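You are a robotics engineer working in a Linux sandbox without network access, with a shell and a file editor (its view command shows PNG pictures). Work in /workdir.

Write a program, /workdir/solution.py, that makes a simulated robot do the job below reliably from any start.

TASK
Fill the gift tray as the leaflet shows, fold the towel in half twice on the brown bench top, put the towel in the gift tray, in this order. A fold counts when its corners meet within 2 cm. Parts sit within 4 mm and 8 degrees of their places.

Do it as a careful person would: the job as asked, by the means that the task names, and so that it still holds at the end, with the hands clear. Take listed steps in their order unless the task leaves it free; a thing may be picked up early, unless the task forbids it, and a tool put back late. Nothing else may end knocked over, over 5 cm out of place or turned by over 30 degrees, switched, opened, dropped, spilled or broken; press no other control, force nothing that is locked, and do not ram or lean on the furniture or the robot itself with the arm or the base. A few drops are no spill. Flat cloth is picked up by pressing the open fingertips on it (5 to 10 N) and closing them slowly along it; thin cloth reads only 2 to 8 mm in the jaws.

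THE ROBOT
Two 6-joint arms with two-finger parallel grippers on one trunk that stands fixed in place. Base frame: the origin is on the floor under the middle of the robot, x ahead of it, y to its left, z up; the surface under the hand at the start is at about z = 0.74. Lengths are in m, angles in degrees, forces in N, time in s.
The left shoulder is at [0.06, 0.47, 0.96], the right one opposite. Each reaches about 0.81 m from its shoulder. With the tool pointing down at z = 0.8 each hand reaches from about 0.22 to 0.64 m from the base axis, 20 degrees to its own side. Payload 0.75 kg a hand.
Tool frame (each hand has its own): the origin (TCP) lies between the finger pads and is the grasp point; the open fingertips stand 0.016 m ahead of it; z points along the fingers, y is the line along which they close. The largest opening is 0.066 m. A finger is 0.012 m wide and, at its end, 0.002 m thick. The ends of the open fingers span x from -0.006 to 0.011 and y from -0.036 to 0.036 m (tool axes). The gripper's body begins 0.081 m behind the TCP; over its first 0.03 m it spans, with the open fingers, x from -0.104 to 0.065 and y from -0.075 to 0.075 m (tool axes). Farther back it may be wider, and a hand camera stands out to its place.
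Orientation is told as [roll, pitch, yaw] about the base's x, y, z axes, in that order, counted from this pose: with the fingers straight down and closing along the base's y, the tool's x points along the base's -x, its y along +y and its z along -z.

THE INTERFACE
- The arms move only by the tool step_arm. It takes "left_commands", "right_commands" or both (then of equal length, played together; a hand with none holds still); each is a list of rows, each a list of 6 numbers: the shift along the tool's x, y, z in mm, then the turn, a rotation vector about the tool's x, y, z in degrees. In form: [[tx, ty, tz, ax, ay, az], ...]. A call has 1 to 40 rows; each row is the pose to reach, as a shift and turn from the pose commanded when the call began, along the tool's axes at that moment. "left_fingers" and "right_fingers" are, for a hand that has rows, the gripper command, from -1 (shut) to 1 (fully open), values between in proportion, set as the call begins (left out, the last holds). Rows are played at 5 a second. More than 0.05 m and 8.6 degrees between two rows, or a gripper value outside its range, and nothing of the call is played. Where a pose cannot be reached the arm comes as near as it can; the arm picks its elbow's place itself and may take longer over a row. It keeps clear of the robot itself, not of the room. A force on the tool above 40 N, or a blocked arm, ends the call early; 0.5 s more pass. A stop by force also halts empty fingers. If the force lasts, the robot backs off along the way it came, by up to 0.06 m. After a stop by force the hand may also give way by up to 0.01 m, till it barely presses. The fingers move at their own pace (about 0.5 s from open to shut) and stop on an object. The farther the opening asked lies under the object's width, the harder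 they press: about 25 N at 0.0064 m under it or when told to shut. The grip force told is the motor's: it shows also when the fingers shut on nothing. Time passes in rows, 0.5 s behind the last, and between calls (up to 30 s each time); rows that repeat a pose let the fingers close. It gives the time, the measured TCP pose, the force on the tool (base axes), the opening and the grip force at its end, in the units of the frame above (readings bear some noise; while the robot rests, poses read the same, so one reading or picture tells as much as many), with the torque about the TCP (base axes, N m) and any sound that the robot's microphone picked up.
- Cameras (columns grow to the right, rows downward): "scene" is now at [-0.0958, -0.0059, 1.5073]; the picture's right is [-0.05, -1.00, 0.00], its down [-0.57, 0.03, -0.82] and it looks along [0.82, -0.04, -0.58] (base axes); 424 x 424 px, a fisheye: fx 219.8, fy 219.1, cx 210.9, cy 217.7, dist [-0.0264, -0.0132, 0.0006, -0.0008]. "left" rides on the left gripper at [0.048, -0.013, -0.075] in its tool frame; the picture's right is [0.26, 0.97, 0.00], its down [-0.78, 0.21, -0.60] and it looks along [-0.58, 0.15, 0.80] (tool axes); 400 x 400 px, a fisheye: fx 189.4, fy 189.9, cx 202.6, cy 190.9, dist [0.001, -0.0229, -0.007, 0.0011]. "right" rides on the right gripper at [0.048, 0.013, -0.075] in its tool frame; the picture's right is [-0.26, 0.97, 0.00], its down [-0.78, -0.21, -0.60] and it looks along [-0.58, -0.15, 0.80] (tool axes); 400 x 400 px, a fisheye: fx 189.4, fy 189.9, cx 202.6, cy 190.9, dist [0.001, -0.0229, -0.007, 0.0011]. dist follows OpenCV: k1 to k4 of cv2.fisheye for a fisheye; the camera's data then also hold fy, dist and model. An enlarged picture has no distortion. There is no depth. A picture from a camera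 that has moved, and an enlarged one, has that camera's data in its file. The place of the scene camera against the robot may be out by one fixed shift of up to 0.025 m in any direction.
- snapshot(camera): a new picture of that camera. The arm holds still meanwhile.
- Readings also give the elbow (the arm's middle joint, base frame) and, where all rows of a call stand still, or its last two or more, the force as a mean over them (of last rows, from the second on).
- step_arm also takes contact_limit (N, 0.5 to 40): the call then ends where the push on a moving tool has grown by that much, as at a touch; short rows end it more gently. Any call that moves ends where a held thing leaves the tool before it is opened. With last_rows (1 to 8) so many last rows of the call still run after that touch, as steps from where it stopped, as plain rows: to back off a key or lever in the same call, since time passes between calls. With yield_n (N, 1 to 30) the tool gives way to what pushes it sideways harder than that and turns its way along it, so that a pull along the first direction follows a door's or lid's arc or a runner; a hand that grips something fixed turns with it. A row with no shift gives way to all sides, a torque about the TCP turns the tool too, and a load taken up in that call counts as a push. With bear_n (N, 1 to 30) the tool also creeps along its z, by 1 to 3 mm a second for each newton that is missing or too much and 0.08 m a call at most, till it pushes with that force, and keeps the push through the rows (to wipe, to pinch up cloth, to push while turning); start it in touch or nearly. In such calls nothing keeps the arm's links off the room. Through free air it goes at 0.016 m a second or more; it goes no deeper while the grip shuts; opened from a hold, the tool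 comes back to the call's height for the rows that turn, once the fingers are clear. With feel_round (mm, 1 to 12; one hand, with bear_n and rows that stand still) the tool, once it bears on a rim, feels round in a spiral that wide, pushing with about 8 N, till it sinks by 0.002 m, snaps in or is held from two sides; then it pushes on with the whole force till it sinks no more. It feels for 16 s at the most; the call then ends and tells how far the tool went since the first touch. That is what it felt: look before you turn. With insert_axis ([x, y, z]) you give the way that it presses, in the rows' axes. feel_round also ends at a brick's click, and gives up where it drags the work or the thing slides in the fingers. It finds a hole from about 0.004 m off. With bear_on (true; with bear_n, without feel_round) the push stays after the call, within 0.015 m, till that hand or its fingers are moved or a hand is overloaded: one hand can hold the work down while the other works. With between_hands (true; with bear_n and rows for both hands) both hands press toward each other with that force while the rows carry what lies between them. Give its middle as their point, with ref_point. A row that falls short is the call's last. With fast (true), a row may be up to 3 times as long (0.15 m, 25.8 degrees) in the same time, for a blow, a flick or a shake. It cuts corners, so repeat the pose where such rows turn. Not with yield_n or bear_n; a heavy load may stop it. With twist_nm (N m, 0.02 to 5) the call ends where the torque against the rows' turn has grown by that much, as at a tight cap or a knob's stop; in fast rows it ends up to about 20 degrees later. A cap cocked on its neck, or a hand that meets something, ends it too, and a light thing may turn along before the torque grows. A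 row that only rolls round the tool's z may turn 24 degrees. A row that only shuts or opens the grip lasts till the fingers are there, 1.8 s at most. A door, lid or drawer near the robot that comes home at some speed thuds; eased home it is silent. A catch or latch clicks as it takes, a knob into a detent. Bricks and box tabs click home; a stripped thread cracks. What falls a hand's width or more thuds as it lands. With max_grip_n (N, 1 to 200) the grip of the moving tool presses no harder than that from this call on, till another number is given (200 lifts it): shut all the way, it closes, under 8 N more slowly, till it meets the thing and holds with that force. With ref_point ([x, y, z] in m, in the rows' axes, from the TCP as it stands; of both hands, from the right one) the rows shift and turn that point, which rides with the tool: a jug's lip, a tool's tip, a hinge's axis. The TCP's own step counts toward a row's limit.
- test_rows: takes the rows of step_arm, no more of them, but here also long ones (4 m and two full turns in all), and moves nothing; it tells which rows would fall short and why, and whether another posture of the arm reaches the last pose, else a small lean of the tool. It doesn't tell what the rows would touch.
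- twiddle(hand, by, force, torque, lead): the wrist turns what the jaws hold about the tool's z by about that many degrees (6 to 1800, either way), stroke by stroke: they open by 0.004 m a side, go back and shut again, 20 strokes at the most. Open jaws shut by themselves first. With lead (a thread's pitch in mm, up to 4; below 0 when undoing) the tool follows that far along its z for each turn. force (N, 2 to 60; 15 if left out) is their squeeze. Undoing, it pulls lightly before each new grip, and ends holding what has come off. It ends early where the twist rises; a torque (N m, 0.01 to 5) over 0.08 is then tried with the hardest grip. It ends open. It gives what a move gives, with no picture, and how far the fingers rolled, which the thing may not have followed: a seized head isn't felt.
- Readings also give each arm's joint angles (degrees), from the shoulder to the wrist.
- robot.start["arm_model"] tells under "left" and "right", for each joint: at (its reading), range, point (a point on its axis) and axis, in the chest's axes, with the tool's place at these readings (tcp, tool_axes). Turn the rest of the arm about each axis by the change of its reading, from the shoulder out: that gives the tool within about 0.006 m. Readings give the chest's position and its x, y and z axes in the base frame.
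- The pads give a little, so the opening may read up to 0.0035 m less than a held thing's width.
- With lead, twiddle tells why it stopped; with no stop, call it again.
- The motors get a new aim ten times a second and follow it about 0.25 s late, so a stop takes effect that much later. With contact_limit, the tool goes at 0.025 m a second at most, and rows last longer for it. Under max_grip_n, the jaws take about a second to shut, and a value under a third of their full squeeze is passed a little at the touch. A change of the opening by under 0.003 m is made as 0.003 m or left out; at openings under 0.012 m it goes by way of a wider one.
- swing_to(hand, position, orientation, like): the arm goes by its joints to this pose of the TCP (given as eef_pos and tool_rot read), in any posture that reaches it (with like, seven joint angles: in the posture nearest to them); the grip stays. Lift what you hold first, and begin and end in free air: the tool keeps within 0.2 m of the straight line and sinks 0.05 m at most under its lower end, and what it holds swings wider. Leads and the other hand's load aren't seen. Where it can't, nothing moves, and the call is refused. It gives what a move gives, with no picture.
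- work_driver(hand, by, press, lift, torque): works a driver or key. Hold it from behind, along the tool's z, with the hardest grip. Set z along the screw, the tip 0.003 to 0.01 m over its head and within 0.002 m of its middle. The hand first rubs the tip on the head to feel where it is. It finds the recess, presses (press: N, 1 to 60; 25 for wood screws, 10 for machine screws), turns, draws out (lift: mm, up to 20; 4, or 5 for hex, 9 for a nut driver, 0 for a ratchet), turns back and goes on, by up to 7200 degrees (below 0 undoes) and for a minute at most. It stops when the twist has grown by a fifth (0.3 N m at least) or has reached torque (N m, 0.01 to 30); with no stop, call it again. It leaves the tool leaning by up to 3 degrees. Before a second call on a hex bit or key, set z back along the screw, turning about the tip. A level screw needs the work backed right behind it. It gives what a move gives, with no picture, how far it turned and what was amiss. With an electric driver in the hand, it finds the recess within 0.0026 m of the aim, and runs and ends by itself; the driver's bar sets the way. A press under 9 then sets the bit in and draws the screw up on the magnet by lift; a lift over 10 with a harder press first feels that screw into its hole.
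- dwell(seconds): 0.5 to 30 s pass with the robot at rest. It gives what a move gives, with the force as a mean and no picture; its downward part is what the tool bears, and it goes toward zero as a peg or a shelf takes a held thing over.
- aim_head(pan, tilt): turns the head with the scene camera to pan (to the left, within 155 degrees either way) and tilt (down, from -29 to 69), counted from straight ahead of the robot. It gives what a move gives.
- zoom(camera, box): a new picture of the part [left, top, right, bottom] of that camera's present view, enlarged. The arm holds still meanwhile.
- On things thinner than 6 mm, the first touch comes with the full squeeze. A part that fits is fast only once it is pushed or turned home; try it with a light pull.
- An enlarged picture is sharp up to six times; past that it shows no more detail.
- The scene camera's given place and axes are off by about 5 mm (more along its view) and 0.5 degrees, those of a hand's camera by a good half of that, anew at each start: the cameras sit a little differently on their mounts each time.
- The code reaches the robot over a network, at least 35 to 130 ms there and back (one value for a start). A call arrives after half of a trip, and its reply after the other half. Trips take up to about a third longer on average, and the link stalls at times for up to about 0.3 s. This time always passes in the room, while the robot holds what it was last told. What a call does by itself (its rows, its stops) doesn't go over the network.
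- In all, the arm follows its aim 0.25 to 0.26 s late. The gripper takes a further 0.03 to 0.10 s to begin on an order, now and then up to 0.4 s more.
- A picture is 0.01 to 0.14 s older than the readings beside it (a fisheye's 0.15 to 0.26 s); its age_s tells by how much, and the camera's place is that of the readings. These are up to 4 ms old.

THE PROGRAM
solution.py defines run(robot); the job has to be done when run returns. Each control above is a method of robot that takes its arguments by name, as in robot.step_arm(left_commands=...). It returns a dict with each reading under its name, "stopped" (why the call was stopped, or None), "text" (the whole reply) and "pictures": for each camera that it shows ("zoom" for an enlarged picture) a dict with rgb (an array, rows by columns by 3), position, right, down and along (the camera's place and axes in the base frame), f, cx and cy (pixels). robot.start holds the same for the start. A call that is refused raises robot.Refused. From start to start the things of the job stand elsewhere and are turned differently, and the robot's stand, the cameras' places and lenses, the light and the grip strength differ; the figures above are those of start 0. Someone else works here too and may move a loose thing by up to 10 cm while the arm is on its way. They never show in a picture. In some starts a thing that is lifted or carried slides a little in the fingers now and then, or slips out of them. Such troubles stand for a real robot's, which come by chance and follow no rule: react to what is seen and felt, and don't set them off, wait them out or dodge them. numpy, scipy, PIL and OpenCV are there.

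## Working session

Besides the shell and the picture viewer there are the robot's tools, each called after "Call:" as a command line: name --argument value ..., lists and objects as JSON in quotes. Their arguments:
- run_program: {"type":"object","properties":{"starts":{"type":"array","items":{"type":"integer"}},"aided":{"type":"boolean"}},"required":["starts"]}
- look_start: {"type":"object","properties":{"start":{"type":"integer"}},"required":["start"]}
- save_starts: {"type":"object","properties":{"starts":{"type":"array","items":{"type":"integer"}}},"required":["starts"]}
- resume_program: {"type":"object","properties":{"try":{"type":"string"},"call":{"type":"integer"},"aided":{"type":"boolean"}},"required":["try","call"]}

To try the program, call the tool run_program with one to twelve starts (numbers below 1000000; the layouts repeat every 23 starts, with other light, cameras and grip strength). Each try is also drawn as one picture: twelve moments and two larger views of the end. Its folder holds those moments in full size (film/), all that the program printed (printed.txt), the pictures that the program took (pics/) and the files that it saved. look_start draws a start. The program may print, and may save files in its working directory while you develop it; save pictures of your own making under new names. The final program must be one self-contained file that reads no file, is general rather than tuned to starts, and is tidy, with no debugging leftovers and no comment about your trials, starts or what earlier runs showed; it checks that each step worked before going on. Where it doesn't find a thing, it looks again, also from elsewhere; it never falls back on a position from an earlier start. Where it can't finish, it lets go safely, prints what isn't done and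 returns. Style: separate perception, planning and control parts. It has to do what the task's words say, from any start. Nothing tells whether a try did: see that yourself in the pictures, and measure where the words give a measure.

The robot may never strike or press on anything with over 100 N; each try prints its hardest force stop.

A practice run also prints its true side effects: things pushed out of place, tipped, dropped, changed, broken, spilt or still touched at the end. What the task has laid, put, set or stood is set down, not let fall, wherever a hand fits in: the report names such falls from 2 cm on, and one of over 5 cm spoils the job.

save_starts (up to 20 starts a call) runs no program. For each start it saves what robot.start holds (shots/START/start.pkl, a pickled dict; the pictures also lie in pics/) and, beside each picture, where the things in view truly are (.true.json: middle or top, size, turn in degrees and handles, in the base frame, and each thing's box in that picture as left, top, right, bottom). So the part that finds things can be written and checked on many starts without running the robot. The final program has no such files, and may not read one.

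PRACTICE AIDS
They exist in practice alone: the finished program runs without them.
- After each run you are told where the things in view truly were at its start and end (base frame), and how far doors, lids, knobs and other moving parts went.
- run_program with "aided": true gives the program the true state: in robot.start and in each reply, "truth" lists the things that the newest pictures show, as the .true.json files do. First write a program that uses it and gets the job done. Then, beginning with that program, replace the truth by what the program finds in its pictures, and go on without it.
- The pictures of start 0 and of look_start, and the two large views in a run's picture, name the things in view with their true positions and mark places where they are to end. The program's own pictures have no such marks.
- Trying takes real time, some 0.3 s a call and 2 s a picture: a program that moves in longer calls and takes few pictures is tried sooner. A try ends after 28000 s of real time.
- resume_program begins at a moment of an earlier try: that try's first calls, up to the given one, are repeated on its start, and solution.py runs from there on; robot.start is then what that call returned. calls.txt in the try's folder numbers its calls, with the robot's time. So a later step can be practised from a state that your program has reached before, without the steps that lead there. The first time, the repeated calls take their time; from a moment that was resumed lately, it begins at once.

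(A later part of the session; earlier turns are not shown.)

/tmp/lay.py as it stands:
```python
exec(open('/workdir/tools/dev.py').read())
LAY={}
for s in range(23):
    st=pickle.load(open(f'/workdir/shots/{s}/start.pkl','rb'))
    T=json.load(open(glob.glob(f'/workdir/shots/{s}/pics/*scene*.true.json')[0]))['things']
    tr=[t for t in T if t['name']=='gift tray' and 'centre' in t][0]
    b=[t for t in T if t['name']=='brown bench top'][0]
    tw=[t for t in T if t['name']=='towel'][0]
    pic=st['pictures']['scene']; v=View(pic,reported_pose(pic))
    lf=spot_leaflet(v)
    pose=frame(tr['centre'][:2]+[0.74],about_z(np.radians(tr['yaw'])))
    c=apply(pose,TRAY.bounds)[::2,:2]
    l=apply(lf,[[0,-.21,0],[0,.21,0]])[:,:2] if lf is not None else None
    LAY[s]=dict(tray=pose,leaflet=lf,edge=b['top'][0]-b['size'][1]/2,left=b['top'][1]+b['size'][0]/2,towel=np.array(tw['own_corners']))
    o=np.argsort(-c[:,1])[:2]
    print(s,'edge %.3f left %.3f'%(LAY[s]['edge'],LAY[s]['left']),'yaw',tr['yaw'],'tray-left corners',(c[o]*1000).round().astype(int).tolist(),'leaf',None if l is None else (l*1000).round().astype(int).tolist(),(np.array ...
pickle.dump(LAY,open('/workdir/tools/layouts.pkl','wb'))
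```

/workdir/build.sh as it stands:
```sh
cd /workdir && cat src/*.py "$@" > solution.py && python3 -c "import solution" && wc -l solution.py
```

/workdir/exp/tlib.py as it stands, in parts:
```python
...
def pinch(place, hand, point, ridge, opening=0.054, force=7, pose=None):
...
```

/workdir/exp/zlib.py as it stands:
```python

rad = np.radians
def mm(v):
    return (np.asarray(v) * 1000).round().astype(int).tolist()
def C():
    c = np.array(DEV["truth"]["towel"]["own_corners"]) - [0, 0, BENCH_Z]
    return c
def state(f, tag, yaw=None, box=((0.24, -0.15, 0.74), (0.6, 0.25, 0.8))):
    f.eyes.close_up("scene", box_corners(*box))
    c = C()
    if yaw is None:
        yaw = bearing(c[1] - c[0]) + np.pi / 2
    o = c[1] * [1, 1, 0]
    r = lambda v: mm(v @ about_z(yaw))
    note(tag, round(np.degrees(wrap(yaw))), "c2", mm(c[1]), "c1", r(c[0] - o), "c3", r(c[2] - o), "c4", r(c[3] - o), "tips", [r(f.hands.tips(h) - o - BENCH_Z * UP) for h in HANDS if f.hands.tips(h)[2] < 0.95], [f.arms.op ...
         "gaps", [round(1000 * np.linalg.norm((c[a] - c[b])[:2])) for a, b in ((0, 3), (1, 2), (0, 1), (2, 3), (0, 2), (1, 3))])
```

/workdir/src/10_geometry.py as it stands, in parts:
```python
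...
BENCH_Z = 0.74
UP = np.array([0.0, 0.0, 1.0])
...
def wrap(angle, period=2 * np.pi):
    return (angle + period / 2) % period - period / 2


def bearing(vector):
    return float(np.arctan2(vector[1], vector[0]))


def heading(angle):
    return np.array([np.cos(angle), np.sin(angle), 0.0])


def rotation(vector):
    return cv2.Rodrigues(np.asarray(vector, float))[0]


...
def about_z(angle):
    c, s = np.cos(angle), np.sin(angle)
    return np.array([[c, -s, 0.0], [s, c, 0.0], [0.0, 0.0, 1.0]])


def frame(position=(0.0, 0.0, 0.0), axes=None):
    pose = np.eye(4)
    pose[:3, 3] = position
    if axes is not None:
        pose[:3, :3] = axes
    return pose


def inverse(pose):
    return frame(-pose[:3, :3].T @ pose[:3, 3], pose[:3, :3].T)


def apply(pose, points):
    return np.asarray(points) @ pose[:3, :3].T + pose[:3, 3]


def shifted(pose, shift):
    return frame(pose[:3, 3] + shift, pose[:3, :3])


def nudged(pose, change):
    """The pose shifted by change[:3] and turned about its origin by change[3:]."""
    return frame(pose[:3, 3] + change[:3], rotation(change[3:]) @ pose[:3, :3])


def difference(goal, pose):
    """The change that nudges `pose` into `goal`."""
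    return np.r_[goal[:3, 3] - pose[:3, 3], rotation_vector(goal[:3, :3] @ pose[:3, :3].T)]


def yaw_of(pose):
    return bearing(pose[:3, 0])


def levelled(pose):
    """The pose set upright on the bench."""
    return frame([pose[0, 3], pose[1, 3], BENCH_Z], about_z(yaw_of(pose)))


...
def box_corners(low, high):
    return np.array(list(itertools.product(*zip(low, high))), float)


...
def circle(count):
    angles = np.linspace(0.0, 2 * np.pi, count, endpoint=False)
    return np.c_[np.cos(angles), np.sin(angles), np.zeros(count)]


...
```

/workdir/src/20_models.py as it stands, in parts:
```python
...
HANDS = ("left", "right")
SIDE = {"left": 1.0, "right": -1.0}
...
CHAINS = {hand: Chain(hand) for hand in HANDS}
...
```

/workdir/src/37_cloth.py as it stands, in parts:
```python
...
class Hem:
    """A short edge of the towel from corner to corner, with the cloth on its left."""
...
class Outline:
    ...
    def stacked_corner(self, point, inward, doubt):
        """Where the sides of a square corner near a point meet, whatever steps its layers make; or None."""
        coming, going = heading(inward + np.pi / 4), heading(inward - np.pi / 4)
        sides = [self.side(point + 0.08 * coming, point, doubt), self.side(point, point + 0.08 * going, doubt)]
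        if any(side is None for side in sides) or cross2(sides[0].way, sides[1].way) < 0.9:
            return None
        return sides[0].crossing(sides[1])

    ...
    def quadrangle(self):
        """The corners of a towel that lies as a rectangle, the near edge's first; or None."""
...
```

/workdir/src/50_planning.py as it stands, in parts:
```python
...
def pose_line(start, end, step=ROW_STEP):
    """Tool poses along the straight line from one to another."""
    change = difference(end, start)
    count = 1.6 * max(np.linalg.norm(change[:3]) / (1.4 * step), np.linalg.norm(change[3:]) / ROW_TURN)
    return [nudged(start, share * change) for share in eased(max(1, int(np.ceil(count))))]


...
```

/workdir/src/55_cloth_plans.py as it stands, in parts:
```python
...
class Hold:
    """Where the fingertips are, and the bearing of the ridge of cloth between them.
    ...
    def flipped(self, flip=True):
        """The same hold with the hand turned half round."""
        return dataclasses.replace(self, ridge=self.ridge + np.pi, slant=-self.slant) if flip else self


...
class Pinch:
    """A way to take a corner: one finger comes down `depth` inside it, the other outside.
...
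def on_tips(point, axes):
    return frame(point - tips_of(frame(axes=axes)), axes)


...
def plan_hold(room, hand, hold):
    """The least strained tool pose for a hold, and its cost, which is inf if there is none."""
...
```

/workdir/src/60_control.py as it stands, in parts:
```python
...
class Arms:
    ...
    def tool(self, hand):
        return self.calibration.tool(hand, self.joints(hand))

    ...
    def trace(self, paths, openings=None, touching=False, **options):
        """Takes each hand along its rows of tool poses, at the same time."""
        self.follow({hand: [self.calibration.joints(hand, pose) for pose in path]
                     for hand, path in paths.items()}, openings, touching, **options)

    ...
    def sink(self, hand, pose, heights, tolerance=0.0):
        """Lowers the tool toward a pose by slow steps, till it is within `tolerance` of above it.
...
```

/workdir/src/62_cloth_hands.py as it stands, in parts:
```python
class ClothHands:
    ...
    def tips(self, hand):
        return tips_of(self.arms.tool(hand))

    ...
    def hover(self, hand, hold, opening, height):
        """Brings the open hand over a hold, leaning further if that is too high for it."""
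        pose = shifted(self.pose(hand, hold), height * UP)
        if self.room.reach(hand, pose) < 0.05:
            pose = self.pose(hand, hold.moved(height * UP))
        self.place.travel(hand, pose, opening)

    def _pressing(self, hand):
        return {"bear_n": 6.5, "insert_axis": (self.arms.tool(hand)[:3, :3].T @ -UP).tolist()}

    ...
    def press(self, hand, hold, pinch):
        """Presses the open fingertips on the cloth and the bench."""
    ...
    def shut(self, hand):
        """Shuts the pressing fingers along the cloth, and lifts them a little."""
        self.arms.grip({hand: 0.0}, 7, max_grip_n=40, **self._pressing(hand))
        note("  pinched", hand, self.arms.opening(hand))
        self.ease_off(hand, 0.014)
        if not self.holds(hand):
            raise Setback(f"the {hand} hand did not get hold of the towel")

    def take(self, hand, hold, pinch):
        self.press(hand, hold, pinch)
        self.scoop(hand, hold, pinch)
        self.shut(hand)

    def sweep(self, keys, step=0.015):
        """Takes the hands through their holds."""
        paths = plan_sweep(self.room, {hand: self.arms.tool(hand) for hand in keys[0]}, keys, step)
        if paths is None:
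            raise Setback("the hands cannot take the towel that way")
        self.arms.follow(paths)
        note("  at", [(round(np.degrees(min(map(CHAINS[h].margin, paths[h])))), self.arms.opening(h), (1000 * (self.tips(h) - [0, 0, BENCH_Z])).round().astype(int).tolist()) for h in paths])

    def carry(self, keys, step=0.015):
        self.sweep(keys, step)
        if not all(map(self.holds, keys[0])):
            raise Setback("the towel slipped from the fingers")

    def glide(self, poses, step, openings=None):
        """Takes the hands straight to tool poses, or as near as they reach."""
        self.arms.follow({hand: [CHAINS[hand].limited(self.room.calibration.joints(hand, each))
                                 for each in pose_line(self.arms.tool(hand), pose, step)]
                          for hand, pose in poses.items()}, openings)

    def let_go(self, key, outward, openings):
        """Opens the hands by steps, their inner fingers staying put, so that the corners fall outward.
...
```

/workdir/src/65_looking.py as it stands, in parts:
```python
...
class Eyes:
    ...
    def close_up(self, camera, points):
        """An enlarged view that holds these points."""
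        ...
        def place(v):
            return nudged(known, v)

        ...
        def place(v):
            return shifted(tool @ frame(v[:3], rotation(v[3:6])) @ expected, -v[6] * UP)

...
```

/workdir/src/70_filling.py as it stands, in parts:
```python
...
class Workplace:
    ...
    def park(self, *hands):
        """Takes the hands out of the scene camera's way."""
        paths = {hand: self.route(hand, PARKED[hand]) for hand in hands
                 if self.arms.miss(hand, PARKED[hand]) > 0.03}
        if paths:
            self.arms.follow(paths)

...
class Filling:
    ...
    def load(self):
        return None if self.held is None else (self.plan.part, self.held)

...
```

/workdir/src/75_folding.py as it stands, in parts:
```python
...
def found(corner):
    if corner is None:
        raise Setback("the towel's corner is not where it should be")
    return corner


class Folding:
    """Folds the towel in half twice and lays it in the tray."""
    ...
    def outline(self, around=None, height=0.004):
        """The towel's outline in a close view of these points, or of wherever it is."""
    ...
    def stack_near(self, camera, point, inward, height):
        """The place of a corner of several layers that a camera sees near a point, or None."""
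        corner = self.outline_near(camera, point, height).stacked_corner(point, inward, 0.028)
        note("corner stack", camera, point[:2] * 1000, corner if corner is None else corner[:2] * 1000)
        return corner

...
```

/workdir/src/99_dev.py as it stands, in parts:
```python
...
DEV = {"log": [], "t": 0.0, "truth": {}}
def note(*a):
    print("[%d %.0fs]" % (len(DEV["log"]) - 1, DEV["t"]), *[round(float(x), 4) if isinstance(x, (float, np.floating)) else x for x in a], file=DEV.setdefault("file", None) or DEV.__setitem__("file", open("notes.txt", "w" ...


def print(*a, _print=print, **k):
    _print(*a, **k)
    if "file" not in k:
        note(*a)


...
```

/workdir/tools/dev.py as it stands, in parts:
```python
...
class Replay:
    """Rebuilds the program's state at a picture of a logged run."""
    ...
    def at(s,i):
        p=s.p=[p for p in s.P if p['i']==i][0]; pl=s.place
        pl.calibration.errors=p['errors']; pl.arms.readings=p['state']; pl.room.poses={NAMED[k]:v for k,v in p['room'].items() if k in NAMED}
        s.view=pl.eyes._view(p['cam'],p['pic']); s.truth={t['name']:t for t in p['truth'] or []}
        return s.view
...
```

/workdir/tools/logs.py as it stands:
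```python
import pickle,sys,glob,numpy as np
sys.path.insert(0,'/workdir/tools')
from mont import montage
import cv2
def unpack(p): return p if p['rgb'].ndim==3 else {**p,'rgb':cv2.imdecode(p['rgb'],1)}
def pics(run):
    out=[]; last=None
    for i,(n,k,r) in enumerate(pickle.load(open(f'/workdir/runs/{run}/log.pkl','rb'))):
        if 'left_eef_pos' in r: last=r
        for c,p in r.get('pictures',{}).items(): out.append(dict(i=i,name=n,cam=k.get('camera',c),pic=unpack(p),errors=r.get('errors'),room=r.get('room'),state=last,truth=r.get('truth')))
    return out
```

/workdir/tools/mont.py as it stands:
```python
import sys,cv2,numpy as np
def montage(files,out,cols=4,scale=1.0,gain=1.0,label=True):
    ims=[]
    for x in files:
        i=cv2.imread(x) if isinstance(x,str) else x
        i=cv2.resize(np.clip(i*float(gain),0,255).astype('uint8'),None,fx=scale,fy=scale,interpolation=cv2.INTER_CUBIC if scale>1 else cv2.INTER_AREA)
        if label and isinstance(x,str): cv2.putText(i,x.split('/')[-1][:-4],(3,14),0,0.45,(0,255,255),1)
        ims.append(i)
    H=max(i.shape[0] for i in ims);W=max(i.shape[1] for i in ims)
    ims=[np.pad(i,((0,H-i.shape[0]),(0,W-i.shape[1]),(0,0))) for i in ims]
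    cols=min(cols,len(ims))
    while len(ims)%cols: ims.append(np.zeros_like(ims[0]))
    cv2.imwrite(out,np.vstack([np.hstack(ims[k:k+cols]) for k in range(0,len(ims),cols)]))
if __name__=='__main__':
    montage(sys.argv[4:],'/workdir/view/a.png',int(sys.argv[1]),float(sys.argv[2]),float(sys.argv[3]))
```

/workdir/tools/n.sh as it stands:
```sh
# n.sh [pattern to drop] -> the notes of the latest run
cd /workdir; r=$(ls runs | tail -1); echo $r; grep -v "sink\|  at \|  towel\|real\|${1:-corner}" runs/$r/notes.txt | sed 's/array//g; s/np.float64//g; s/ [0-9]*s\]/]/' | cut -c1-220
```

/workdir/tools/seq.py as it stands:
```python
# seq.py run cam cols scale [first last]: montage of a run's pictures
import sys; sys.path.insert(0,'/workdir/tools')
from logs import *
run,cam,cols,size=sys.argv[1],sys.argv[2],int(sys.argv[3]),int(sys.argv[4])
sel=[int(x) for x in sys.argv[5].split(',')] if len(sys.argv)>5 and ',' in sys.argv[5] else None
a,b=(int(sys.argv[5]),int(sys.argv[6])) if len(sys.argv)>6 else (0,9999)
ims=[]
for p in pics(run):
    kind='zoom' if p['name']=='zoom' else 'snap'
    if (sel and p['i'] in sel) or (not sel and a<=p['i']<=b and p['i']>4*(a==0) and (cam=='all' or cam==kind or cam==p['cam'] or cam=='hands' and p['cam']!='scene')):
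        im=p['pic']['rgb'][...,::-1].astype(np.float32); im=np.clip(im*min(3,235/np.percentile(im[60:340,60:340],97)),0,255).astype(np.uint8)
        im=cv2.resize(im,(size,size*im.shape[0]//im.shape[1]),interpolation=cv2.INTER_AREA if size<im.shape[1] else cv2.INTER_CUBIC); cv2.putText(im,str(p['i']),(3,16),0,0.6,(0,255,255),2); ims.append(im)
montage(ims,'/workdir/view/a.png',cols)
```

```bash
cd /workdir && cat > exp/z2.py <<'EOF'

def probe(f, hand, point, inward, pinch, idx, flip):
    H = f.hands
    H.hover(hand, pinch.hold(point, inward, flip), pinch.opening, 0.07)
    corner = found(f.stack_near(hand, point, inward, 0.008))
    hold = pinch.hold(corner, inward, flip)
    def show(tag):
        f.eyes.close_up("scene", point + 0.1 * circle(4))
        c = C()
        r = lambda v: mm((v - corner * [1, 1, 0]) @ about_z(inward))
        note(" ", hand, tag, "low", r(c[idx[0]]), "top", r(c[idx[1]]), "tips", r(H.tips(hand) - BENCH_Z * UP), f.arms.opening(hand))
    show("before")
    H.press(hand, hold, pinch)
    show("pressed")
    side, axes = np.sign(hold.slant), f.arms.tool(hand)[:3, :3]
    inw = side * heading(hold.ridge + np.pi / 2)
    pin = H.tips(hand) + pinch.opening / 2 * np.cos(hold.slant) * inw
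    for opening in pinch.scooping:
        slant = side * np.arcsin(pinch.pinned / opening)
        p = pin - opening / 2 * np.cos(slant) * inw
        p[2] = H.tips(hand)[2]
        path = pose_line(f.arms.tool(hand), on_tips(p, rotation((slant - hold.slant) * heading(hold.ridge)) @ axes), 0.01)
        with contextlib.suppress(Slip):
            f.arms.trace({hand: path + path[-1:] * 4}, {hand: opening}, True, **H._pressing(hand))
        show("scoop")
    with contextlib.suppress(Setback):
        H.shut(hand)
    H.glide({hand: shifted(f.arms.tool(hand), 0.03 * UP + 0.02 * heading(inward))}, 0.01)
    show("LIFTED")


def experiment(place):
    f = Folding(place)
    q = f.outline(height=0.008).quadrangle()
    yaw = bearing(q[2:].mean(0) - q[:2].mean(0))
    state(f, "start")
    c = C()
    def pair(p):
        i = np.argsort(np.linalg.norm(c[:, :2] - p[:2], axis=1))[:2]
        return i[np.argsort(c[i, 2])]
    ia, ib = pair(q[0]), pair(q[1])
    probe(f, "right", q[1], yaw + rad(45), PINCH, ib, False)
    probe(f, "left", q[0], yaw - rad(45), PINCH, ia, False)
EOF
cat > exp/zp.py <<'EOF'

PINCH = Pinch(depth=0.050, opening=0.066, thickness=0.006, rise=0.0075, scooping=(0.05, 0.036, 0.024, 0.014), pinned=0.0055)
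EOF
sh build.sh exp/zlib.py exp/zp.py exp/z2.py && python3 -c "import solution" && python3 - <<'EOF'
import pickle, numpy as np
L = pickle.load(open('/workdir/tools/layouts.pkl','rb'))
print(type(L), list(L[0].keys()) if isinstance(L[0], dict) else L[0])
EOF
cat tools/lay.py | head -40
```

```text
2831 solution.py
<class 'dict'> ['tray', 'leaflet', 'edge', 'left', 'towel']
exec(open('/workdir/tools/dev.py').read())
L=pickle.load(open('/workdir/tools/layouts.pkl','rb'))
def px(p): return (int((0.3-p[1])*270),int((0.9-p[0])*270))
def base(k):
    l=L[k]; im=np.full((230,290,3),255,np.uint8)
    cv2.line(im,px([l['edge'],.3]),px([l['edge'],-.75]),(120,120,120),1)
    cv2.line(im,px([.17,.3]),px([.17,-.75]),(0,0,0),1)
    t=l['tray']
    poly=lambda pts,c,w=1: cv2.polylines(im,[np.array([px(p) for p in pts])],True,c,w,cv2.LINE_AA)
    poly(apply(t,[[-.125,-.16,0],[.125,-.16,0],[.125,.16,0],[-.125,.16,0]]),(0,0,220))
    for p in PARTS: cv2.circle(im,px((t@TRAY.seat(p))[:3,3]),int(p.cloud[:,2].max()*60),(160,0,160),-1)
    if l['leaflet'] is not None: poly(apply(l['leaflet'],LEAFLET.bounds[[0,1,3,2]]),(0,140,0))
    cv2.circle(im,px([.06,-.47]),4,(0,0,0),-1); cv2.ellipse(im,px([.06,-.47]),(int(.58*270),)*2,0,180,360,(200,200,200))
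    site=frame([.334,.048,0],about_z(np.radians(20))); poly(apply(site,[[0,-.126,0],[.25,-.126,0],[.25,0.005,0],[0,0.005,0]]),(220,160,0))
    cv2.putText(im,str(k),(3,16),0,0.6,(0,0,0),2)
    return im,poly
if __name__=='__main__':
    montage([base(k)[0] for k in sorted(L)],'/workdir/view/a.png',6)
```

Call:
resume_program --try "069_start4" --call 260 --aided true

```text
start 4: the program ran to its end; ended at 558 s after 49 calls; force stops 0; side effects: hair towel is still touched; picture: runs/071_start4/film.png
truly, at the start (base frame, m): gift tray middle [0.478, -0.363, 0.76], turned -142.0 degrees; hair mask jar middle [0.312, -0.037, 0.765], turned 173.0 degrees; shampoo bar box middle [0.582, -0.044, 0.775], turned -75.0 degrees; hair oil bottle middle [0.498, 0.0, 0.785], turned -76.0 degrees; hair tie box middle [0.437, 0.035, 0.78], turned 178.0 degrees; hair mist bottle middle [0.56, -0.122, 0.789], turned -100.0 degrees; conditioner bottle middle [0.487, -0.079, 0.799], turned -165.0 degrees; towel middle [0.41, 0.303, 0.757], its own corners [[0.314, 0.411, 0.743], [0.417, 0.326, 0.743], [0.562, 0.206, 0.743], [0.317, 0.168, 0.743]], 37% lying open; brown bench top top [0.605, 0.02, 0.74], turned -90.0 degrees; gift tray top [0.452, -0.384, 0.744], turned -142.0 degrees
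truly, at the end (base frame, m): gift tray middle [0.471, -0.364, 0.76], turned -142.0 degrees; hair mask jar middle [0.466, -0.213, 0.769], turned 121.0 degrees; shampoo bar box middle [0.5, -0.257, 0.779], turned -142.0 degrees; conditioner bottle middle [0.619, -0.409, 0.803], turned 129.0 degrees; towel middle [0.455, 0.073, 0.752], its own corners [[0.355, 0.127, 0.794], [0.42, -0.027, 0.79], [0.423, -0.033, 0.799], [0.35, 0.115, 0.789]], 45% lying open; brown bench top top [0.605, 0.02, 0.74], turned -90.0 degrees; gift tray top [0.445, -0.384, 0.744], turned -142.0 degrees
```

```bash
cd /workdir && sh tools/n.sh "sink|towel|corner"
```

```text
071_start4
[7] start 19 c2 [388, -85, 3] c1 [0, 256, 3] c3 [5, -4, 7] c4 [-7, 245, 4] tips [] [0.0324, 0.0319] gaps [13, 6, 256, 249, 260, 245]
[9] corner stack right [384.8 -91.4] [392.3 -92. ]
[10]   right before low [4, 7, 3] top [5, 1, 7] tips [14, 8, 72] 0.0659
[14]   pressed right -3.0562 [-1.7 -2.6 -1.7] tilt 6.525 reach 22.8072
[15]   right pressed low [4, 7, 3] top [5, 1, 7] tips [14, 0, 2] 0.066
[17]   right scoop low [12, 4, 3] top [12, -3, 9] tips [29, -2, 1] 0.0507
[19]   right scoop low [25, 3, 3] top [24, -5, 9] tips [41, -3, 2] 0.0357
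[21]   right scoop low [33, 4, 3] top [32, -4, 10] tips [43, -3, 2] 0.0238
[23]   right scoop low [42, 4, 4] top [39, -2, 13] tips [48, -4, 2] 0.0144
[24]   pinched right 0.0067
[28]   right LIFTED low [67, 4, 43] top [63, -3, 53] tips [70, -4, 41] 0.0065
[30] corner stack left [302.  153.5] [295.9 153.2]
[31]   left before low [7, 4, 3] top [10, -10, 4] tips [25, 1, 74] 0.066
[35]   pressed left -2.9713 [-1.7  3.4 -2.2] tilt 6.525 reach 25.1409
[36]   left pressed low [8, 5, 3] top [10, -10, 5] tips [14, 2, 2] 0.066
[38]   left scoop low [11, 5, 3] top [13, -8, 4] tips [24, 2, 1] 0.0502
[40]   left scoop low [22, 3, 3] top [21, -10, 3] tips [39, 0, 2] 0.0365
[42]   left scoop low [29, 4, 3] top [28, -9, 5] tips [40, 0, 2] 0.0226
[44]   left scoop low [41, 2, 11] top [42, -11, 6] tips [51, -2, 2] 0.0135
[45]   pinched left 0.0062
[49]   left LIFTED low [65, 2, 54] top [65, -11, 49] tips [71, -2, 43] 0.0047
```

```bash
cd /workdir && python3 tools/lay.py
```

```text
(no output)
```

View /workdir/view/a.png

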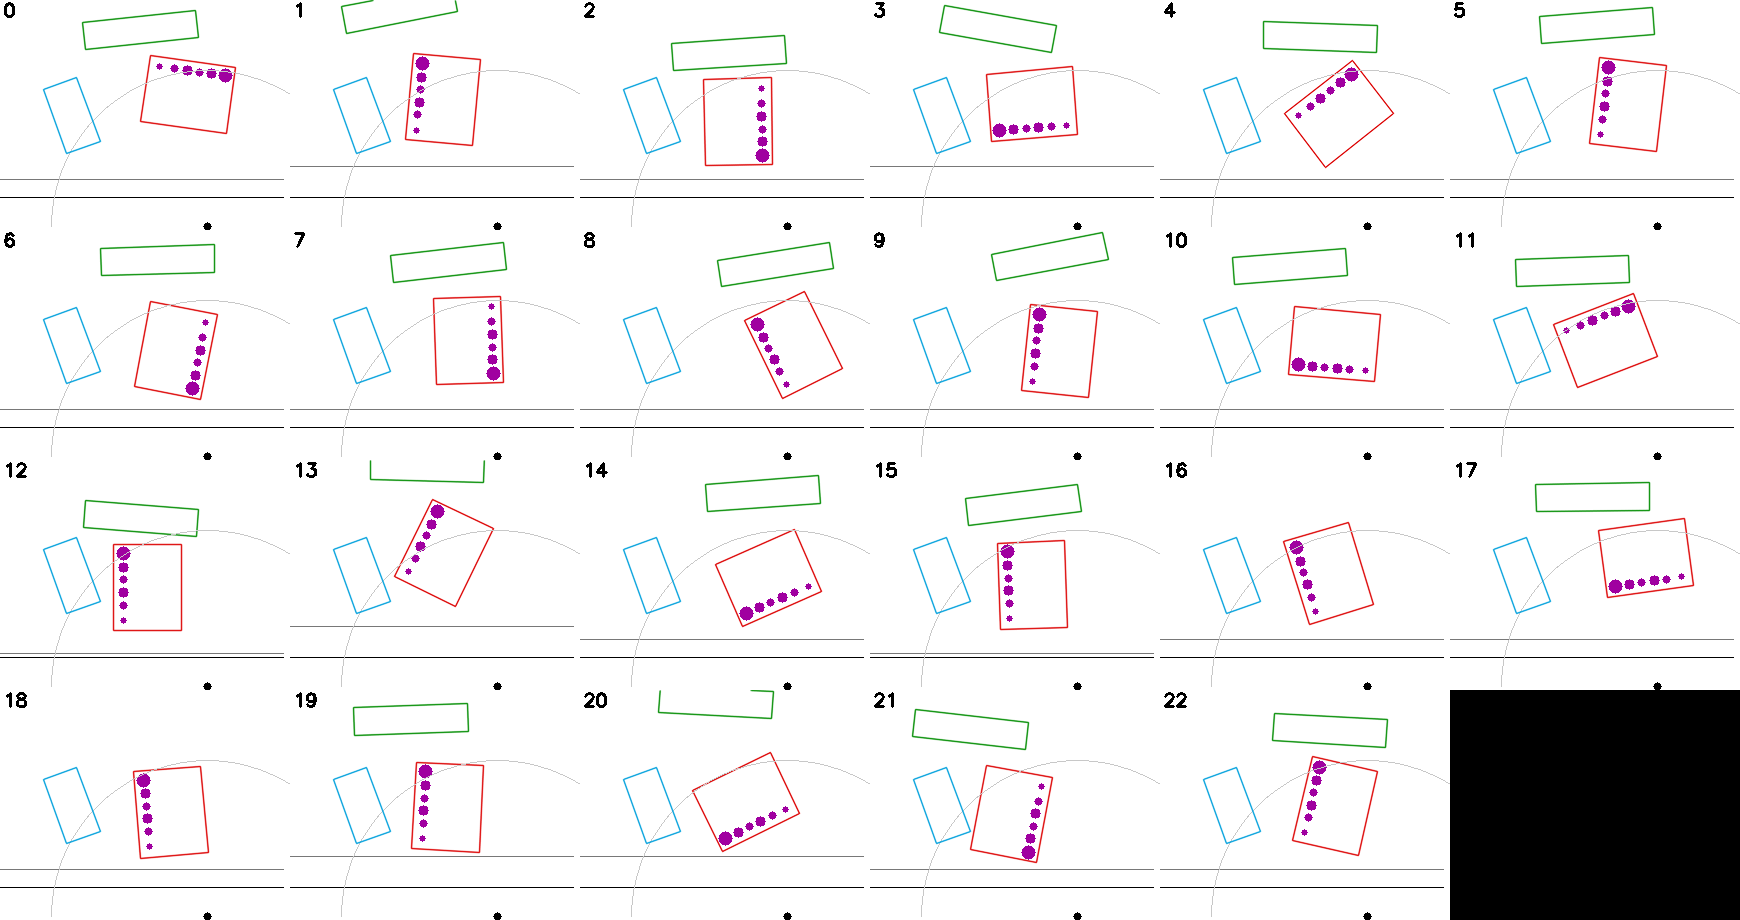

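```bash
cd /workdir && cat src/10_geometry.py | sed -n 1,127p | grep -n "^def \|^class \|^[A-Z_]* =" ; grep -n "def tool_axes" -A8 src/*.py; grep -n "^PARKED\|^ROW_STEP\|^class Room" -A3 src/*.py; grep -n "def thing_gap" -A8 src/50_planning.py; grep -n "def gap" -A10 src/50_planning.py; grep -n "def arm_gap" -A16 src/50_planning.py; cat runs/070_start4/notes.txt | grep -v "sink\|towel"
```

```text
7:BENCH_Z = 0.74
8:UP = np.array([0.0, 0.0, 1.0])
9:TOOL_DOWN = np.diag([-1.0, 1.0, -1.0])
12:def unit(vectors):
17:def ramp(value, low, high):
22:def wrap(angle, period=2 * np.pi):
26:def bearing(vector):
30:def heading(angle):
34:def rotation(vector):
38:def rotation_vector(matrix):
42:def about_x(angle):
47:def about_y(angle):
52:def about_z(angle):
57:def frame(position=(0.0, 0.0, 0.0), axes=None):
65:def inverse(pose):
69:def apply(pose, points):
73:def shifted(pose, shift):
77:def nudged(pose, change):
82:def difference(goal, pose):
87:def yaw_of(pose):
91:def levelled(pose):
96:def tool_axes(yaw, tilt=0.0, spin=0.0):
101:def box_corners(low, high):
105:def between(start, end, count):
111:def circle(count):
116:def slab_distance(excess):
121:def cross2(a, b):
125:def inside_convex(polygon, points):
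src/10_geometry.py:96:def tool_axes(yaw, tilt=0.0, spin=0.0):
src/10_geometry.py-97-    """Fingers down, spun about themselves, then leaning by `tilt` toward the bearing `yaw`."""
src/10_geometry.py-98-    return about_z(yaw) @ about_y(-tilt) @ about_z(spin) @ TOOL_DOWN
src/10_geometry.py-99-
src/10_geometry.py-100-
src/10_geometry.py-101-def box_corners(low, high):
src/10_geometry.py-102-    return np.array(list(itertools.product(*zip(low, high))), float)
src/10_geometry.py-103-
src/10_geometry.py-104-
src/50_planning.py:9:ROW_STEP, ROW_TURN = 0.03, np.radians(7.0)
src/50_planning.py:10:PARKED = {hand: frame([0.28, 0.62 * SIDE[hand], 1.06], TOOL_DOWN) for hand in HANDS}
src/50_planning.py-11-
src/50_planning.py-12-
src/50_planning.py:13:class Room:
src/50_planning.py-14-    """What stands on the bench, and how far an arm stays from it."""
src/50_planning.py-15-
src/50_planning.py-16-    def __init__(self, calibration):
33:    def thing_gap(self, points, without=()):
34-        """The least distance of the points from the things on the bench, AMPLE at the most."""
35-        gap = AMPLE
36-        for thing, pose in self.poses.items():
37-            if thing in without:
38-                continue
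39-            low, high = apply(pose, thing.bounds).min(0), apply(pose, thing.bounds).max(0)
40-            near = points[np.all((points > low - AMPLE) & (points < high + AMPLE), axis=1)]
41-            if len(near):
27:    def gap(self, points, without=()):
28-        """The least distance from the things, the bench, the robot's stand and the next table."""
29-        x, y, z = points.T
30-        return min(self.thing_gap(points, without), z.min() - BENCH_Z,
31-                   np.maximum(x - 0.17, z - 0.80).min(), np.maximum(y + 0.72, z - 0.95).min())
32-
33-    def thing_gap(self, points, without=()):
34-        """The least distance of the points from the things on the bench, AMPLE at the most."""
35-        gap = AMPLE
36-        for thing, pose in self.poses.items():
37-            if thing in without:
--
88:    def gap(joints):
89-        return room.arm_gap(hand, joints, shape, without)
90-
91-    level = max(chain.forward(start)[2, 3], chain.forward(end)[2, 3])
92-    ends = gap(start), gap(end)
93-    best, best_lack = None, 0.008
94-    for lift, pull in ((None, 0.0), (0.0, 0.0), (0.04, 0.0), (0.08, 0.0), (0.08, 0.06),
95-                       (0.13, 0.03), (0.13, 0.12), (0.2, 0.1)):
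96-        vias = [] if lift is None else [
97-            raised(joints, level + lift - chain.forward(joints)[2, 3], pull)
98-            for joints in (start, end)]
49:    def arm_gap(self, hand, joints, shape, without=()):
50-        """The gap of an arm whose tool carries the points `shape`."""
51-        elbow, wrist, _ = CHAINS[hand].links(joints)
52-        tool = self.calibration.tool(hand, joints)
53-        spine = np.vstack([between(elbow, wrist, 6), between(wrist, apply(tool, [0, 0, -0.12]), 3)])
54-        return min(self.gap(apply(tool, shape), without), self.gap(spine, without) - WRIST_RADIUS)
55-
56-
57-def eased(count):
58-    """Shares of a way for `count` rows that start and end gently."""
59-    share = np.arange(1, count + 1) / count
60-    return share - 0.6 * np.sin(2 * np.pi * share) / (2 * np.pi)
61-
62-
63-def joint_line(hand, start, end, step=ROW_STEP):
64-    """Rows of joint angles that sweep from one posture to another."""
65-    poses = [CHAINS[hand].forward(start + share * (end - start)) for share in np.linspace(0, 1, 9)]
[7 489s] start 19 c2 [388, -85, 3] c1 [0, 256, 3] c3 [5, -4, 7] c4 [-7, 245, 4] tips [] [0.0324, 0.0319] gaps [13, 6, 256, 249, 260, 245]
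[12 503s] down 19 c2 [388, -85, 3] c1 [0, 256, 3] c3 [5, -4, 7] c4 [-7, 245, 4] tips [[118, 124, 9]] [0.066, 0.0319] gaps [13, 6, 256, 249, 260, 245]
[13 506s]   at [(12, 0.066, [448, 72, 8])]
[14 506s] turn 25 c2 [396, -86, 3] c1 [0, 253, 3] c3 [5, -4, 7] c4 [-9, 241, 4] tips [[113, 122, 8]] [0.066, 0.0319] gaps [14, 6, 253, 246, 257, 241]
[15 509s]   at [(17, 0.0659, [436, 71, 8])]
[16 509s] turn 36 c2 [417, -91, 3] c1 [0, 250, 3] c3 [4, -4, 7] c4 [-10, 238, 4] tips [[112, 119, 8]] [0.0659, 0.0319] gaps [15, 6, 250, 243, 254, 238]
[17 512s]   at [(20, 0.0659, [420, 72, 8])]
[18 512s] turn 53 c2 [450, -90, 3] c1 [0, 250, 3] c3 [5, -5, 7] c4 [-9, 238, 4] tips [[111, 121, 8]] [0.0659, 0.0319] gaps [15, 7, 250, 244, 255, 239]
[21 521s] end 54 c2 [451, -90, 3] c1 [0, 251, 3] c3 [4, -4, 6] c4 [-8, 240, 4] tips [] [0.066, 0.0319] gaps [14, 6, 251, 245, 255, 240]
[21 521s] real 37.9633 cpu 1.4926
```

```bash
cd /workdir && cat > exp/z3.py <<'EOF'

def st(f, tag, site):
    f.eyes.close_up("scene", box_corners((0.24, -0.15, 0.74), (0.6, 0.3, 0.9)))
    c = C()[DEV["order"]]
    yaw = yaw_of(site)
    o = c[2] * [1, 1, 0]
    r = lambda v: mm(v @ about_z(yaw))
    note(tag, round(np.degrees(wrap(yaw))), "c3@", r(c[2] - site[:3, 3] * [1, 1, 0]), "c2", r(c[1] - o), "c1", r(c[0] - o), "c4", r(c[3] - o), "tips", [r(f.hands.tips(h) - o - BENCH_Z * UP) for h in HANDS if f.hands.tips(h)[2] < 1.03], [f.arms.opening(h) for h in HANDS],
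         "gaps", [round(1000 * np.linalg.norm((c[a] - c[b])[:2])) for a, b in ((0, 3), (1, 2), (0, 1), (2, 3), (0, 2), (1, 3))])


def square_pose(q):
    return frame(q.mean(0), about_z(bearing(q[2:].mean(0) - q[:2].mean(0))))


def wipe(f, start, goal):
    change = difference(goal, start)
    change[5] += np.clip(0.8 * change[5], -rad(26), rad(26))
    ridge = bearing(start[:3, 3] - CHAINS["left"].shoulder) - change[5] / 2
    hold = lambda s: Hold(start[:3, 3] + s * change[:3] + [0, 0.02 * np.sin(np.pi * s), 0.008], ridge + s * change[5], 0.0, True)
    f.hands.hover("left", hold(0), 0.066, 0.05)
    f.arms.sink("left", f.hands.pose("left", hold(0)), (0.025, 0.01, 0.0))
    f.hands.sweep([{"left": hold(s)} for s in (0.25, 0.5, 0.75, 1.0)], 0.008)
    f.hands.glide({"left": shifted(f.arms.tool("left"), 0.06 * UP)}, 0.01)


def holds2(site, spread, ahead, height):
    return {hand: Hold(apply(site, [ahead, SIDE[hand] * spread, height]),
                       yaw_of(site) - np.pi / 2 - SIDE[hand] * np.pi / 4).flipped(FLIP[hand]) for hand in HANDS}


def experiment(place):
    f = Folding(place)
    H = f.hands
    q = f.outline(height=0.008).quadrangle()
    c = C()
    def pair(p):
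        i = np.argsort(np.linalg.norm(c[:, :2] - p[:2], axis=1))[:2]
        return i[np.argsort(c[i, 2])]
    ia, ib = pair(q[0]), pair(q[1])
    DEV["order"] = [ia[0], ib[0], ib[1], ia[1]]
    yaw = rad(YAW)
    A = np.array([max(0.31, f.room.bench_edge + 0.03), AY, BENCH_Z])
    goal = frame(A + about_z(yaw) @ [0.123, -0.126, 0], about_z(yaw))
    wipe(f, square_pose(q), goal)
    place.park("left")
    q = f.outline(height=0.008).quadrangle()
    yaw = yaw_of(square_pose(q))
    note("wiped", mm(q[:, :2]), np.degrees(yaw))
    facing = yaw - np.pi / 2
    st(f, "square", frame(q[0], about_z(facing)))
    for hand, point, pinch in (("right", q[0], PINCH), ("left", q[3], PINCH2)):
        inward = facing - SIDE[hand] * np.pi / 4
        H.hover(hand, pinch.hold(point, inward, FLIP[hand]), pinch.opening, 0.07)
        H.take(hand, pinch.hold(found(f.stack_near(hand, point, inward, 0.008)), inward, FLIP[hand]), pinch)
    start = levelled(Hem(*map(H.tips, HANDS)).site)
    start[2, 3] = BENCH_Z
    spread = Hem(*map(H.tips, HANDS)).length / 2 + 0.002
    note("spread", spread)
    st(f, "nipped", start)
    facing = rad(FACING)
    site = frame(np.array([A[0] + 0.01, SY, BENCH_Z]) + 0.123 * heading(facing + np.pi / 2), about_z(facing))
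    change = difference(site, start)
    H.carry([*(holds2(nudged(start, share * change), spread, ahead, height) for share, ahead, height in RISE), holds2(site, spread, *HANG2)], 0.014)
    st(f, "hang", site)
    for key in LAY2:
        H.carry([holds2(site, spread, *key)], 0.012)
        st(f, "lay", site)
    o = f.outline(apply(site, box_corners([-0.04, -0.17, 0.0], [0.1, 0.17, 0.0])), 0.006)
    ends = {hand: o.stacked_corner(apply(site, [0, SIDE[hand] * 0.123, 0]), facing - SIDE[hand] * np.pi / 4, 0.035) for hand in HANDS}
    note("ends", [None if e is None else mm(apply(inverse(site), e)) for e in ends.values()])
    hem = Hem(*ends.values())
    def landing(hem, ahead, height):
        return {hand: dataclasses.replace(hold, point=corner + about_z(hem.facing) @ [ahead, -SIDE[hand] * INSET[hand], height])
                for (hand, hold), corner in zip(holds2(hem.site, spread, ahead, height).items(), (hem.start, hem.end))}
    H.carry([landing(hem, *key) for key in RET2[:1]], 0.012)
    st(f, "ret", site)
    for hand, end in ends.items():
        seen = f.stack_near(hand, end, hem.facing - SIDE[hand] * np.pi / 4, 0.007)
        ends[hand] = end if seen is None else seen
    hem = Hem(*ends.values())
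    note("ends", [None if e is None else mm(apply(inverse(site), e)) for e in ends.values()])
    H.carry([landing(hem, *key) for key in RET2[1:]], 0.012)
    st(f, "land", site)
    H.let_go(landing(hem, *RET2[-1]), {hand: hem.facing + SIDE[hand] * 0.75 * np.pi for hand in HANDS}, OPEN2)
    place.park(*HANDS)
    st(f, "END", site)
    q = f.outline(height=0.012).quadrangle()
    note("packet", mm(apply(inverse(site), q)[:, :2]))
EOF
cat > exp/zp.py <<'EOF'

PINCH = Pinch(depth=0.050, opening=0.066, thickness=0.006, rise=0.0075, scooping=(0.045, 0.028, 0.014), pinned=0.0055)
PINCH2 = PINCH
FLIP = {"left": False, "right": False}
YAW, AY, FACING, SY = 68, 0.03, -10, -0.02
RISE = ((0.0, 0.01, 0.06), (0.3, 0.04, 0.15), (0.7, 0.02, 0.22))
HANG2 = (-0.02, 0.265)
LAY2 = ((0.0, 0.235), (0.05, 0.205), (0.10, 0.155), (0.135, 0.115))
RET2 = ((0.10, 0.10), (0.06, 0.06), (0.035, 0.024))
INSET = {"left": 0.03, "right": 0.03}
OPEN2 = (0.018, 0.034)
EOF
sh build.sh exp/zlib.py exp/zp.py exp/z3.py && cat > /tmp/t1.py <<'EOF'
exec(open('/workdir/tools/dev.py').read())
r = Replay('071_start4').at(7)
room = r.room if hasattr(r,'room') else r
rad=np.radians
for yaw in (55,68,80,90):
  for flip in (False,True):
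    A=np.array([0.31,0.03,BENCH_Z]); D=A+0.246*heading(rad(yaw)); facing=rad(yaw-90)
    out=[]
    for hand,p in (("right",A),("left",D)):
        pose,c=plan_hold(room,hand,PINCH.hold(p,facing-SIDE[hand]*np.pi/4,flip))
        out.append((round(c,2), None if pose is None else round(np.degrees(np.arccos(-pose[2,2])))))
    print(yaw,flip,out)
for flip in (False,True):
  FLIP.update(left=flip,right=flip)
  for fac in (-20,-10,0,10):
    site = frame(np.array([0.32, SY, BENCH_Z]) + 0.123 * heading(rad(fac) + np.pi / 2), about_z(rad(fac)))
    print(flip,fac,[[round(plan_hold(room,h,hold)[1],2) for h,hold in holds2(site,0.095,*k).items()] for k in (HANG2,LAY2[-1],RET2[-1])])
EOF
python3 /tmp/t1.py
```

```text
2886 solution.pyTraceback (most recent call last):
  File "/tmp/t1.py", line 10, in <module>
    pose,c=plan_hold(room,hand,PINCH.hold(p,facing-SIDE[hand]*np.pi/4,flip))
                               ^^^^^
NameError: name 'PINCH' is not defined. Did you mean: 'Pinch'?
```

```bash
cd /workdir && cat tools/dev.py | head -50; sed -i "1a exec(open('/workdir/exp/zlib.py').read()); exec(open('/workdir/exp/zp.py').read()); exec(open('/workdir/exp/z3.py').read())" /tmp/t1.py; python3 /tmp/t1.py
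```

```text
import glob,sys,pickle,time,json
sys.path.insert(0,'/workdir/tools')
exec(''.join(open(f).read() for f in sorted(glob.glob('/workdir/src/*.py'))))
del print
def note(*a): print("    ",*[round(float(x),4) if isinstance(x,(float,np.floating)) else x for x in a])
from logs import pics
from mont import montage
np.set_printoptions(precision=1,suppress=True,linewidth=170)
NAMED={p.name:p for p in (*PARTS,LEAFLET)}; NAMED['tray']=TRAY
def true_pose(truth,name):
    for t in truth:
        if t['name']==name and 'centre' in t: return frame(t['centre'][:2]+[t['foot_top_z'][0]],about_z(np.radians(t['yaw'])))
def show(view,k=1.0,gain=110):
    im=np.clip(view.rgb[...,::-1]*gain*(0.5+0.5*view.open[...,None]),0,255).astype(np.uint8); return cv2.resize(im,None,fx=k,fy=k,interpolation=cv2.INTER_CUBIC)
def dot(im,u,k,col,r=14):
    if np.all(np.abs(u)<3000): cv2.circle(im,tuple((((np.asarray(u)+.5)*k-.5)*16).astype(int)),r,col,-1,cv2.LINE_AA,4)
def draw(view,items,k=1.0,im=None):
    if im is None: im=show(view,k)
    for model,pose in items:
        e=model.edges(apply(inverse(pose),view.eye)); sc=min(2,np.sqrt(view.focal[0]/190))
        for u in view.project(apply(pose,e.points)): dot(im,u,k,(255,0,255))
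        P,px,n,_=match_edges(view,model,pose,2.5*sc); u=view.project(apply(pose,P)) if len(P) else []
        for a,b,c in zip(u,px,n):
            dot(im,a,k,(0,255,0) if abs((a-b)@c)<.9*sc else (255,255,0))
    return im
class Replay:
    """Rebuilds the program's state at a picture of a logged run."""
    def __init__(s,run):
        s.P=pics(run); s.start={**s.P[0]['state'],'pictures':{p['cam']:p['pic'] for p in s.P if p['i']<=3*('base' in s.P[0]['state'])}}; s.Refused=Exception; s.place=Workplace(s)
        s.bal={}
        base=s.P[0]['state'].get('base')
        if base:
            s.place.calibration.mounts=base['mounts']; s.bal=dict(base['balances']); s.place.eyes.balances=dict(s.bal); return
        for p in s.P[3:]:
            if p['name']=='snapshot' and p['cam'] not in s.bal: s.at(p['i']); s.bal[p['cam']]=s.place.eyes.balances[p['cam']]=s.view.balance
    def at(s,i):
        p=s.p=[p for p in s.P if p['i']==i][0]; pl=s.place
        pl.calibration.errors=p['errors']; pl.arms.readings=p['state']; pl.room.poses={NAMED[k]:v for k,v in p['room'].items() if k in NAMED}
        s.view=pl.eyes._view(p['cam'],p['pic']); s.truth={t['name']:t for t in p['truth'] or []}
        return s.view
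    def true(s,part):
        t=s.truth[getattr(part,'name','gift tray')]; return frame(np.array(t['centre'])-part.middle,about_z(np.radians(t['yaw'])))
def plan_image(view,z=0.744,k=0.001,box=(0.15,0.75,-0.2,0.6)):
    xs=np.arange(box[1],box[0],-k); ys=np.arange(box[3],box[2],-k)
    g=np.stack(np.broadcast_arrays(xs[:,None],ys,z),-1)
    return sample(show(view),view.project(g)), lambda p: np.array([(box[3]-p[1])/k,(box[1]-p[0])/k])
class Shot:
    def __init__(s,k):
        s.start=pickle.load(open(f'/workdir/shots/{k}/start.pkl','rb')); s.Refused=Exception; s.place=Workplace(s)
        s.view=s.place.eyes._view('scene',s.start['pictures']['scene'])Traceback (most recent call last):
  File "/tmp/t1.py", line 11, in <module>
    pose,c=plan_hold(room,hand,PINCH.hold(p,facing-SIDE[hand]*np.pi/4,flip))
           ~~~~~~~~~^^^^^^^^^^^^^^^^^^^^^^^^^^^^^^^^^^^^^^^^^^^^^^^^^^^^^^^^
  File "<string>", line 1516, in plan_hold
AttributeError: 'View' object has no attribute 'calibration'
```

```bash
cd /workdir && sed -i "s/^r = Replay.*/r = Replay('071_start4'); r.at(7)/; s/^room = r.room.*/room = r.place.room/" /tmp/t1.py; python3 /tmp/t1.py
```

```text
55 False [(np.float64(0.01), 14), (np.float64(0.0), 7)]
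55 True [(np.float64(0.01), 14), (np.float64(0.0), 7)]
68 False [(np.float64(0.02), 14), (np.float64(0.0), 7)]
68 True [(np.float64(0.02), 16), (np.float64(0.0), 7)]
80 False [(np.float64(0.03), 14), (np.float64(0.0), 7)]
80 True [(np.float64(0.03), 16), (np.float64(0.0), 7)]
90 False [(np.float64(0.04), 14), (np.float64(0.01), 11)]
90 True [(np.float64(0.05), 14), (np.float64(0.01), 11)]
False -20 [[np.float64(0.0), np.float64(0.0)], [np.float64(0.0), np.float64(0.0)], [np.float64(0.0), np.float64(0.0)]]
False -10 [[np.float64(0.0), np.float64(0.0)], [np.float64(0.0), np.float64(0.01)], [np.float64(0.0), np.float64(0.0)]]
False 0 [[np.float64(0.0), np.float64(0.0)], [np.float64(0.0), np.float64(0.02)], [np.float64(0.0), np.float64(0.01)]]
False 10 [[np.float64(0.0), np.float64(0.0)], [np.float64(0.0), np.float64(0.03)], [np.float64(0.0), np.float64(0.01)]]
True -20 [[np.float64(0.0), np.float64(0.0)], [np.float64(0.0), np.float64(0.0)], [np.float64(0.0), np.float64(0.0)]]
True -10 [[np.float64(0.0), np.float64(0.0)], [np.float64(0.0), np.float64(0.01)], [np.float64(0.0), np.float64(0.01)]]
True 0 [[np.float64(0.0), np.float64(0.0)], [np.float64(0.0), np.float64(0.02)], [np.float64(0.0), np.float64(0.01)]]
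True 10 [[np.float64(0.0), np.float64(0.0)], [np.float64(0.0), np.float64(0.03)], [np.float64(0.0), np.float64(0.01)]]
```

```bash
cd /workdir && sed -i 's/^FLIP = .*/FLIP = {"left": True, "right": False}/' exp/zp.py && sh build.sh exp/zlib.py exp/zp.py exp/z3.py
```

```text
2886 solution.py
```

Call:
resume_program --try "069_start4" --call 260 --aided true

```text
start 4: the program ran to its end; ended at 520 s after 16 calls; force stops 0; side effects: none; picture: runs/072_start4/film.png
truly, at the start (base frame, m): gift tray middle [0.478, -0.363, 0.76], turned -142.0 degrees; hair mask jar middle [0.312, -0.037, 0.765], turned 173.0 degrees; shampoo bar box middle [0.582, -0.044, 0.775], turned -75.0 degrees; hair oil bottle middle [0.498, 0.0, 0.785], turned -76.0 degrees; hair tie box middle [0.437, 0.035, 0.78], turned 178.0 degrees; hair mist bottle middle [0.56, -0.122, 0.789], turned -100.0 degrees; conditioner bottle middle [0.487, -0.079, 0.799], turned -165.0 degrees; towel middle [0.41, 0.303, 0.757], its own corners [[0.314, 0.411, 0.743], [0.417, 0.326, 0.743], [0.562, 0.206, 0.743], [0.317, 0.168, 0.743]], 37% lying open; brown bench top top [0.605, 0.02, 0.74], turned -90.0 degrees; gift tray top [0.452, -0.384, 0.744], turned -142.0 degrees
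truly, at the end (base frame, m): gift tray middle [0.471, -0.364, 0.76], turned -142.0 degrees; hair mask jar middle [0.466, -0.213, 0.769], turned 121.0 degrees; shampoo bar box middle [0.5, -0.257, 0.779], turned -142.0 degrees; hair oil bottle middle [0.53, -0.296, 0.789], turned -114.0 degrees; hair tie box middle [0.559, -0.333, 0.784], turned -140.0 degrees; hair mist bottle middle [0.586, -0.369, 0.793], turned 176.0 degrees; conditioner bottle middle [0.619, -0.409, 0.803], turned 129.0 degrees; towel middle [0.465, 0.093, 0.748], its own corners [[0.317, 0.04, 0.743], [0.487, -0.062, 0.743], [0.493, -0.062, 0.746], [0.324, 0.028, 0.744]], 46% lying open; brown bench top top [0.605, 0.02, 0.74], turned -90.0 degrees; gift tray top [0.445, -0.384, 0.744], turned -142.0 degrees; sun fluid box middle [0.535, -0.82, 0.789], turned -75.0 degrees; wide lock lid middle [0.45, -0.895, 0.757], turned -99.0 degrees
Traceback (most recent call last): | line 2763, in run | line 2851, in experiment | line 1895, in hover | line 1890, in pose | <run_path>.Setback: the right hand does not reach the towel
```

```bash
cd /workdir && sh tools/n.sh "sink|towel|corner|open"
```

```text
072_start4
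[15] wiped [[405, 266], [318, 37], [501, -65], [634, 134]] -29.524
[16] square -120 c3@ [242, 238, 6] c2 [3, -5, 3] c1 [-2, -203, 3] c4 [5, -191, 4] tips [] [0.066, 0.0319] gaps [14, 6, 198, 191, 203, 186]
[16] Traceback (most recent call last): | line 2763, in run | line 2851, in experiment | line 1895, in hover | line 1890, in pose | <run_path>.Setback: the right hand does not reach the towel
```

```bash
cd /workdir && python3 tools/seq.py 072_start4 zoom 3 560 0 20
```

```text
(no output)
```

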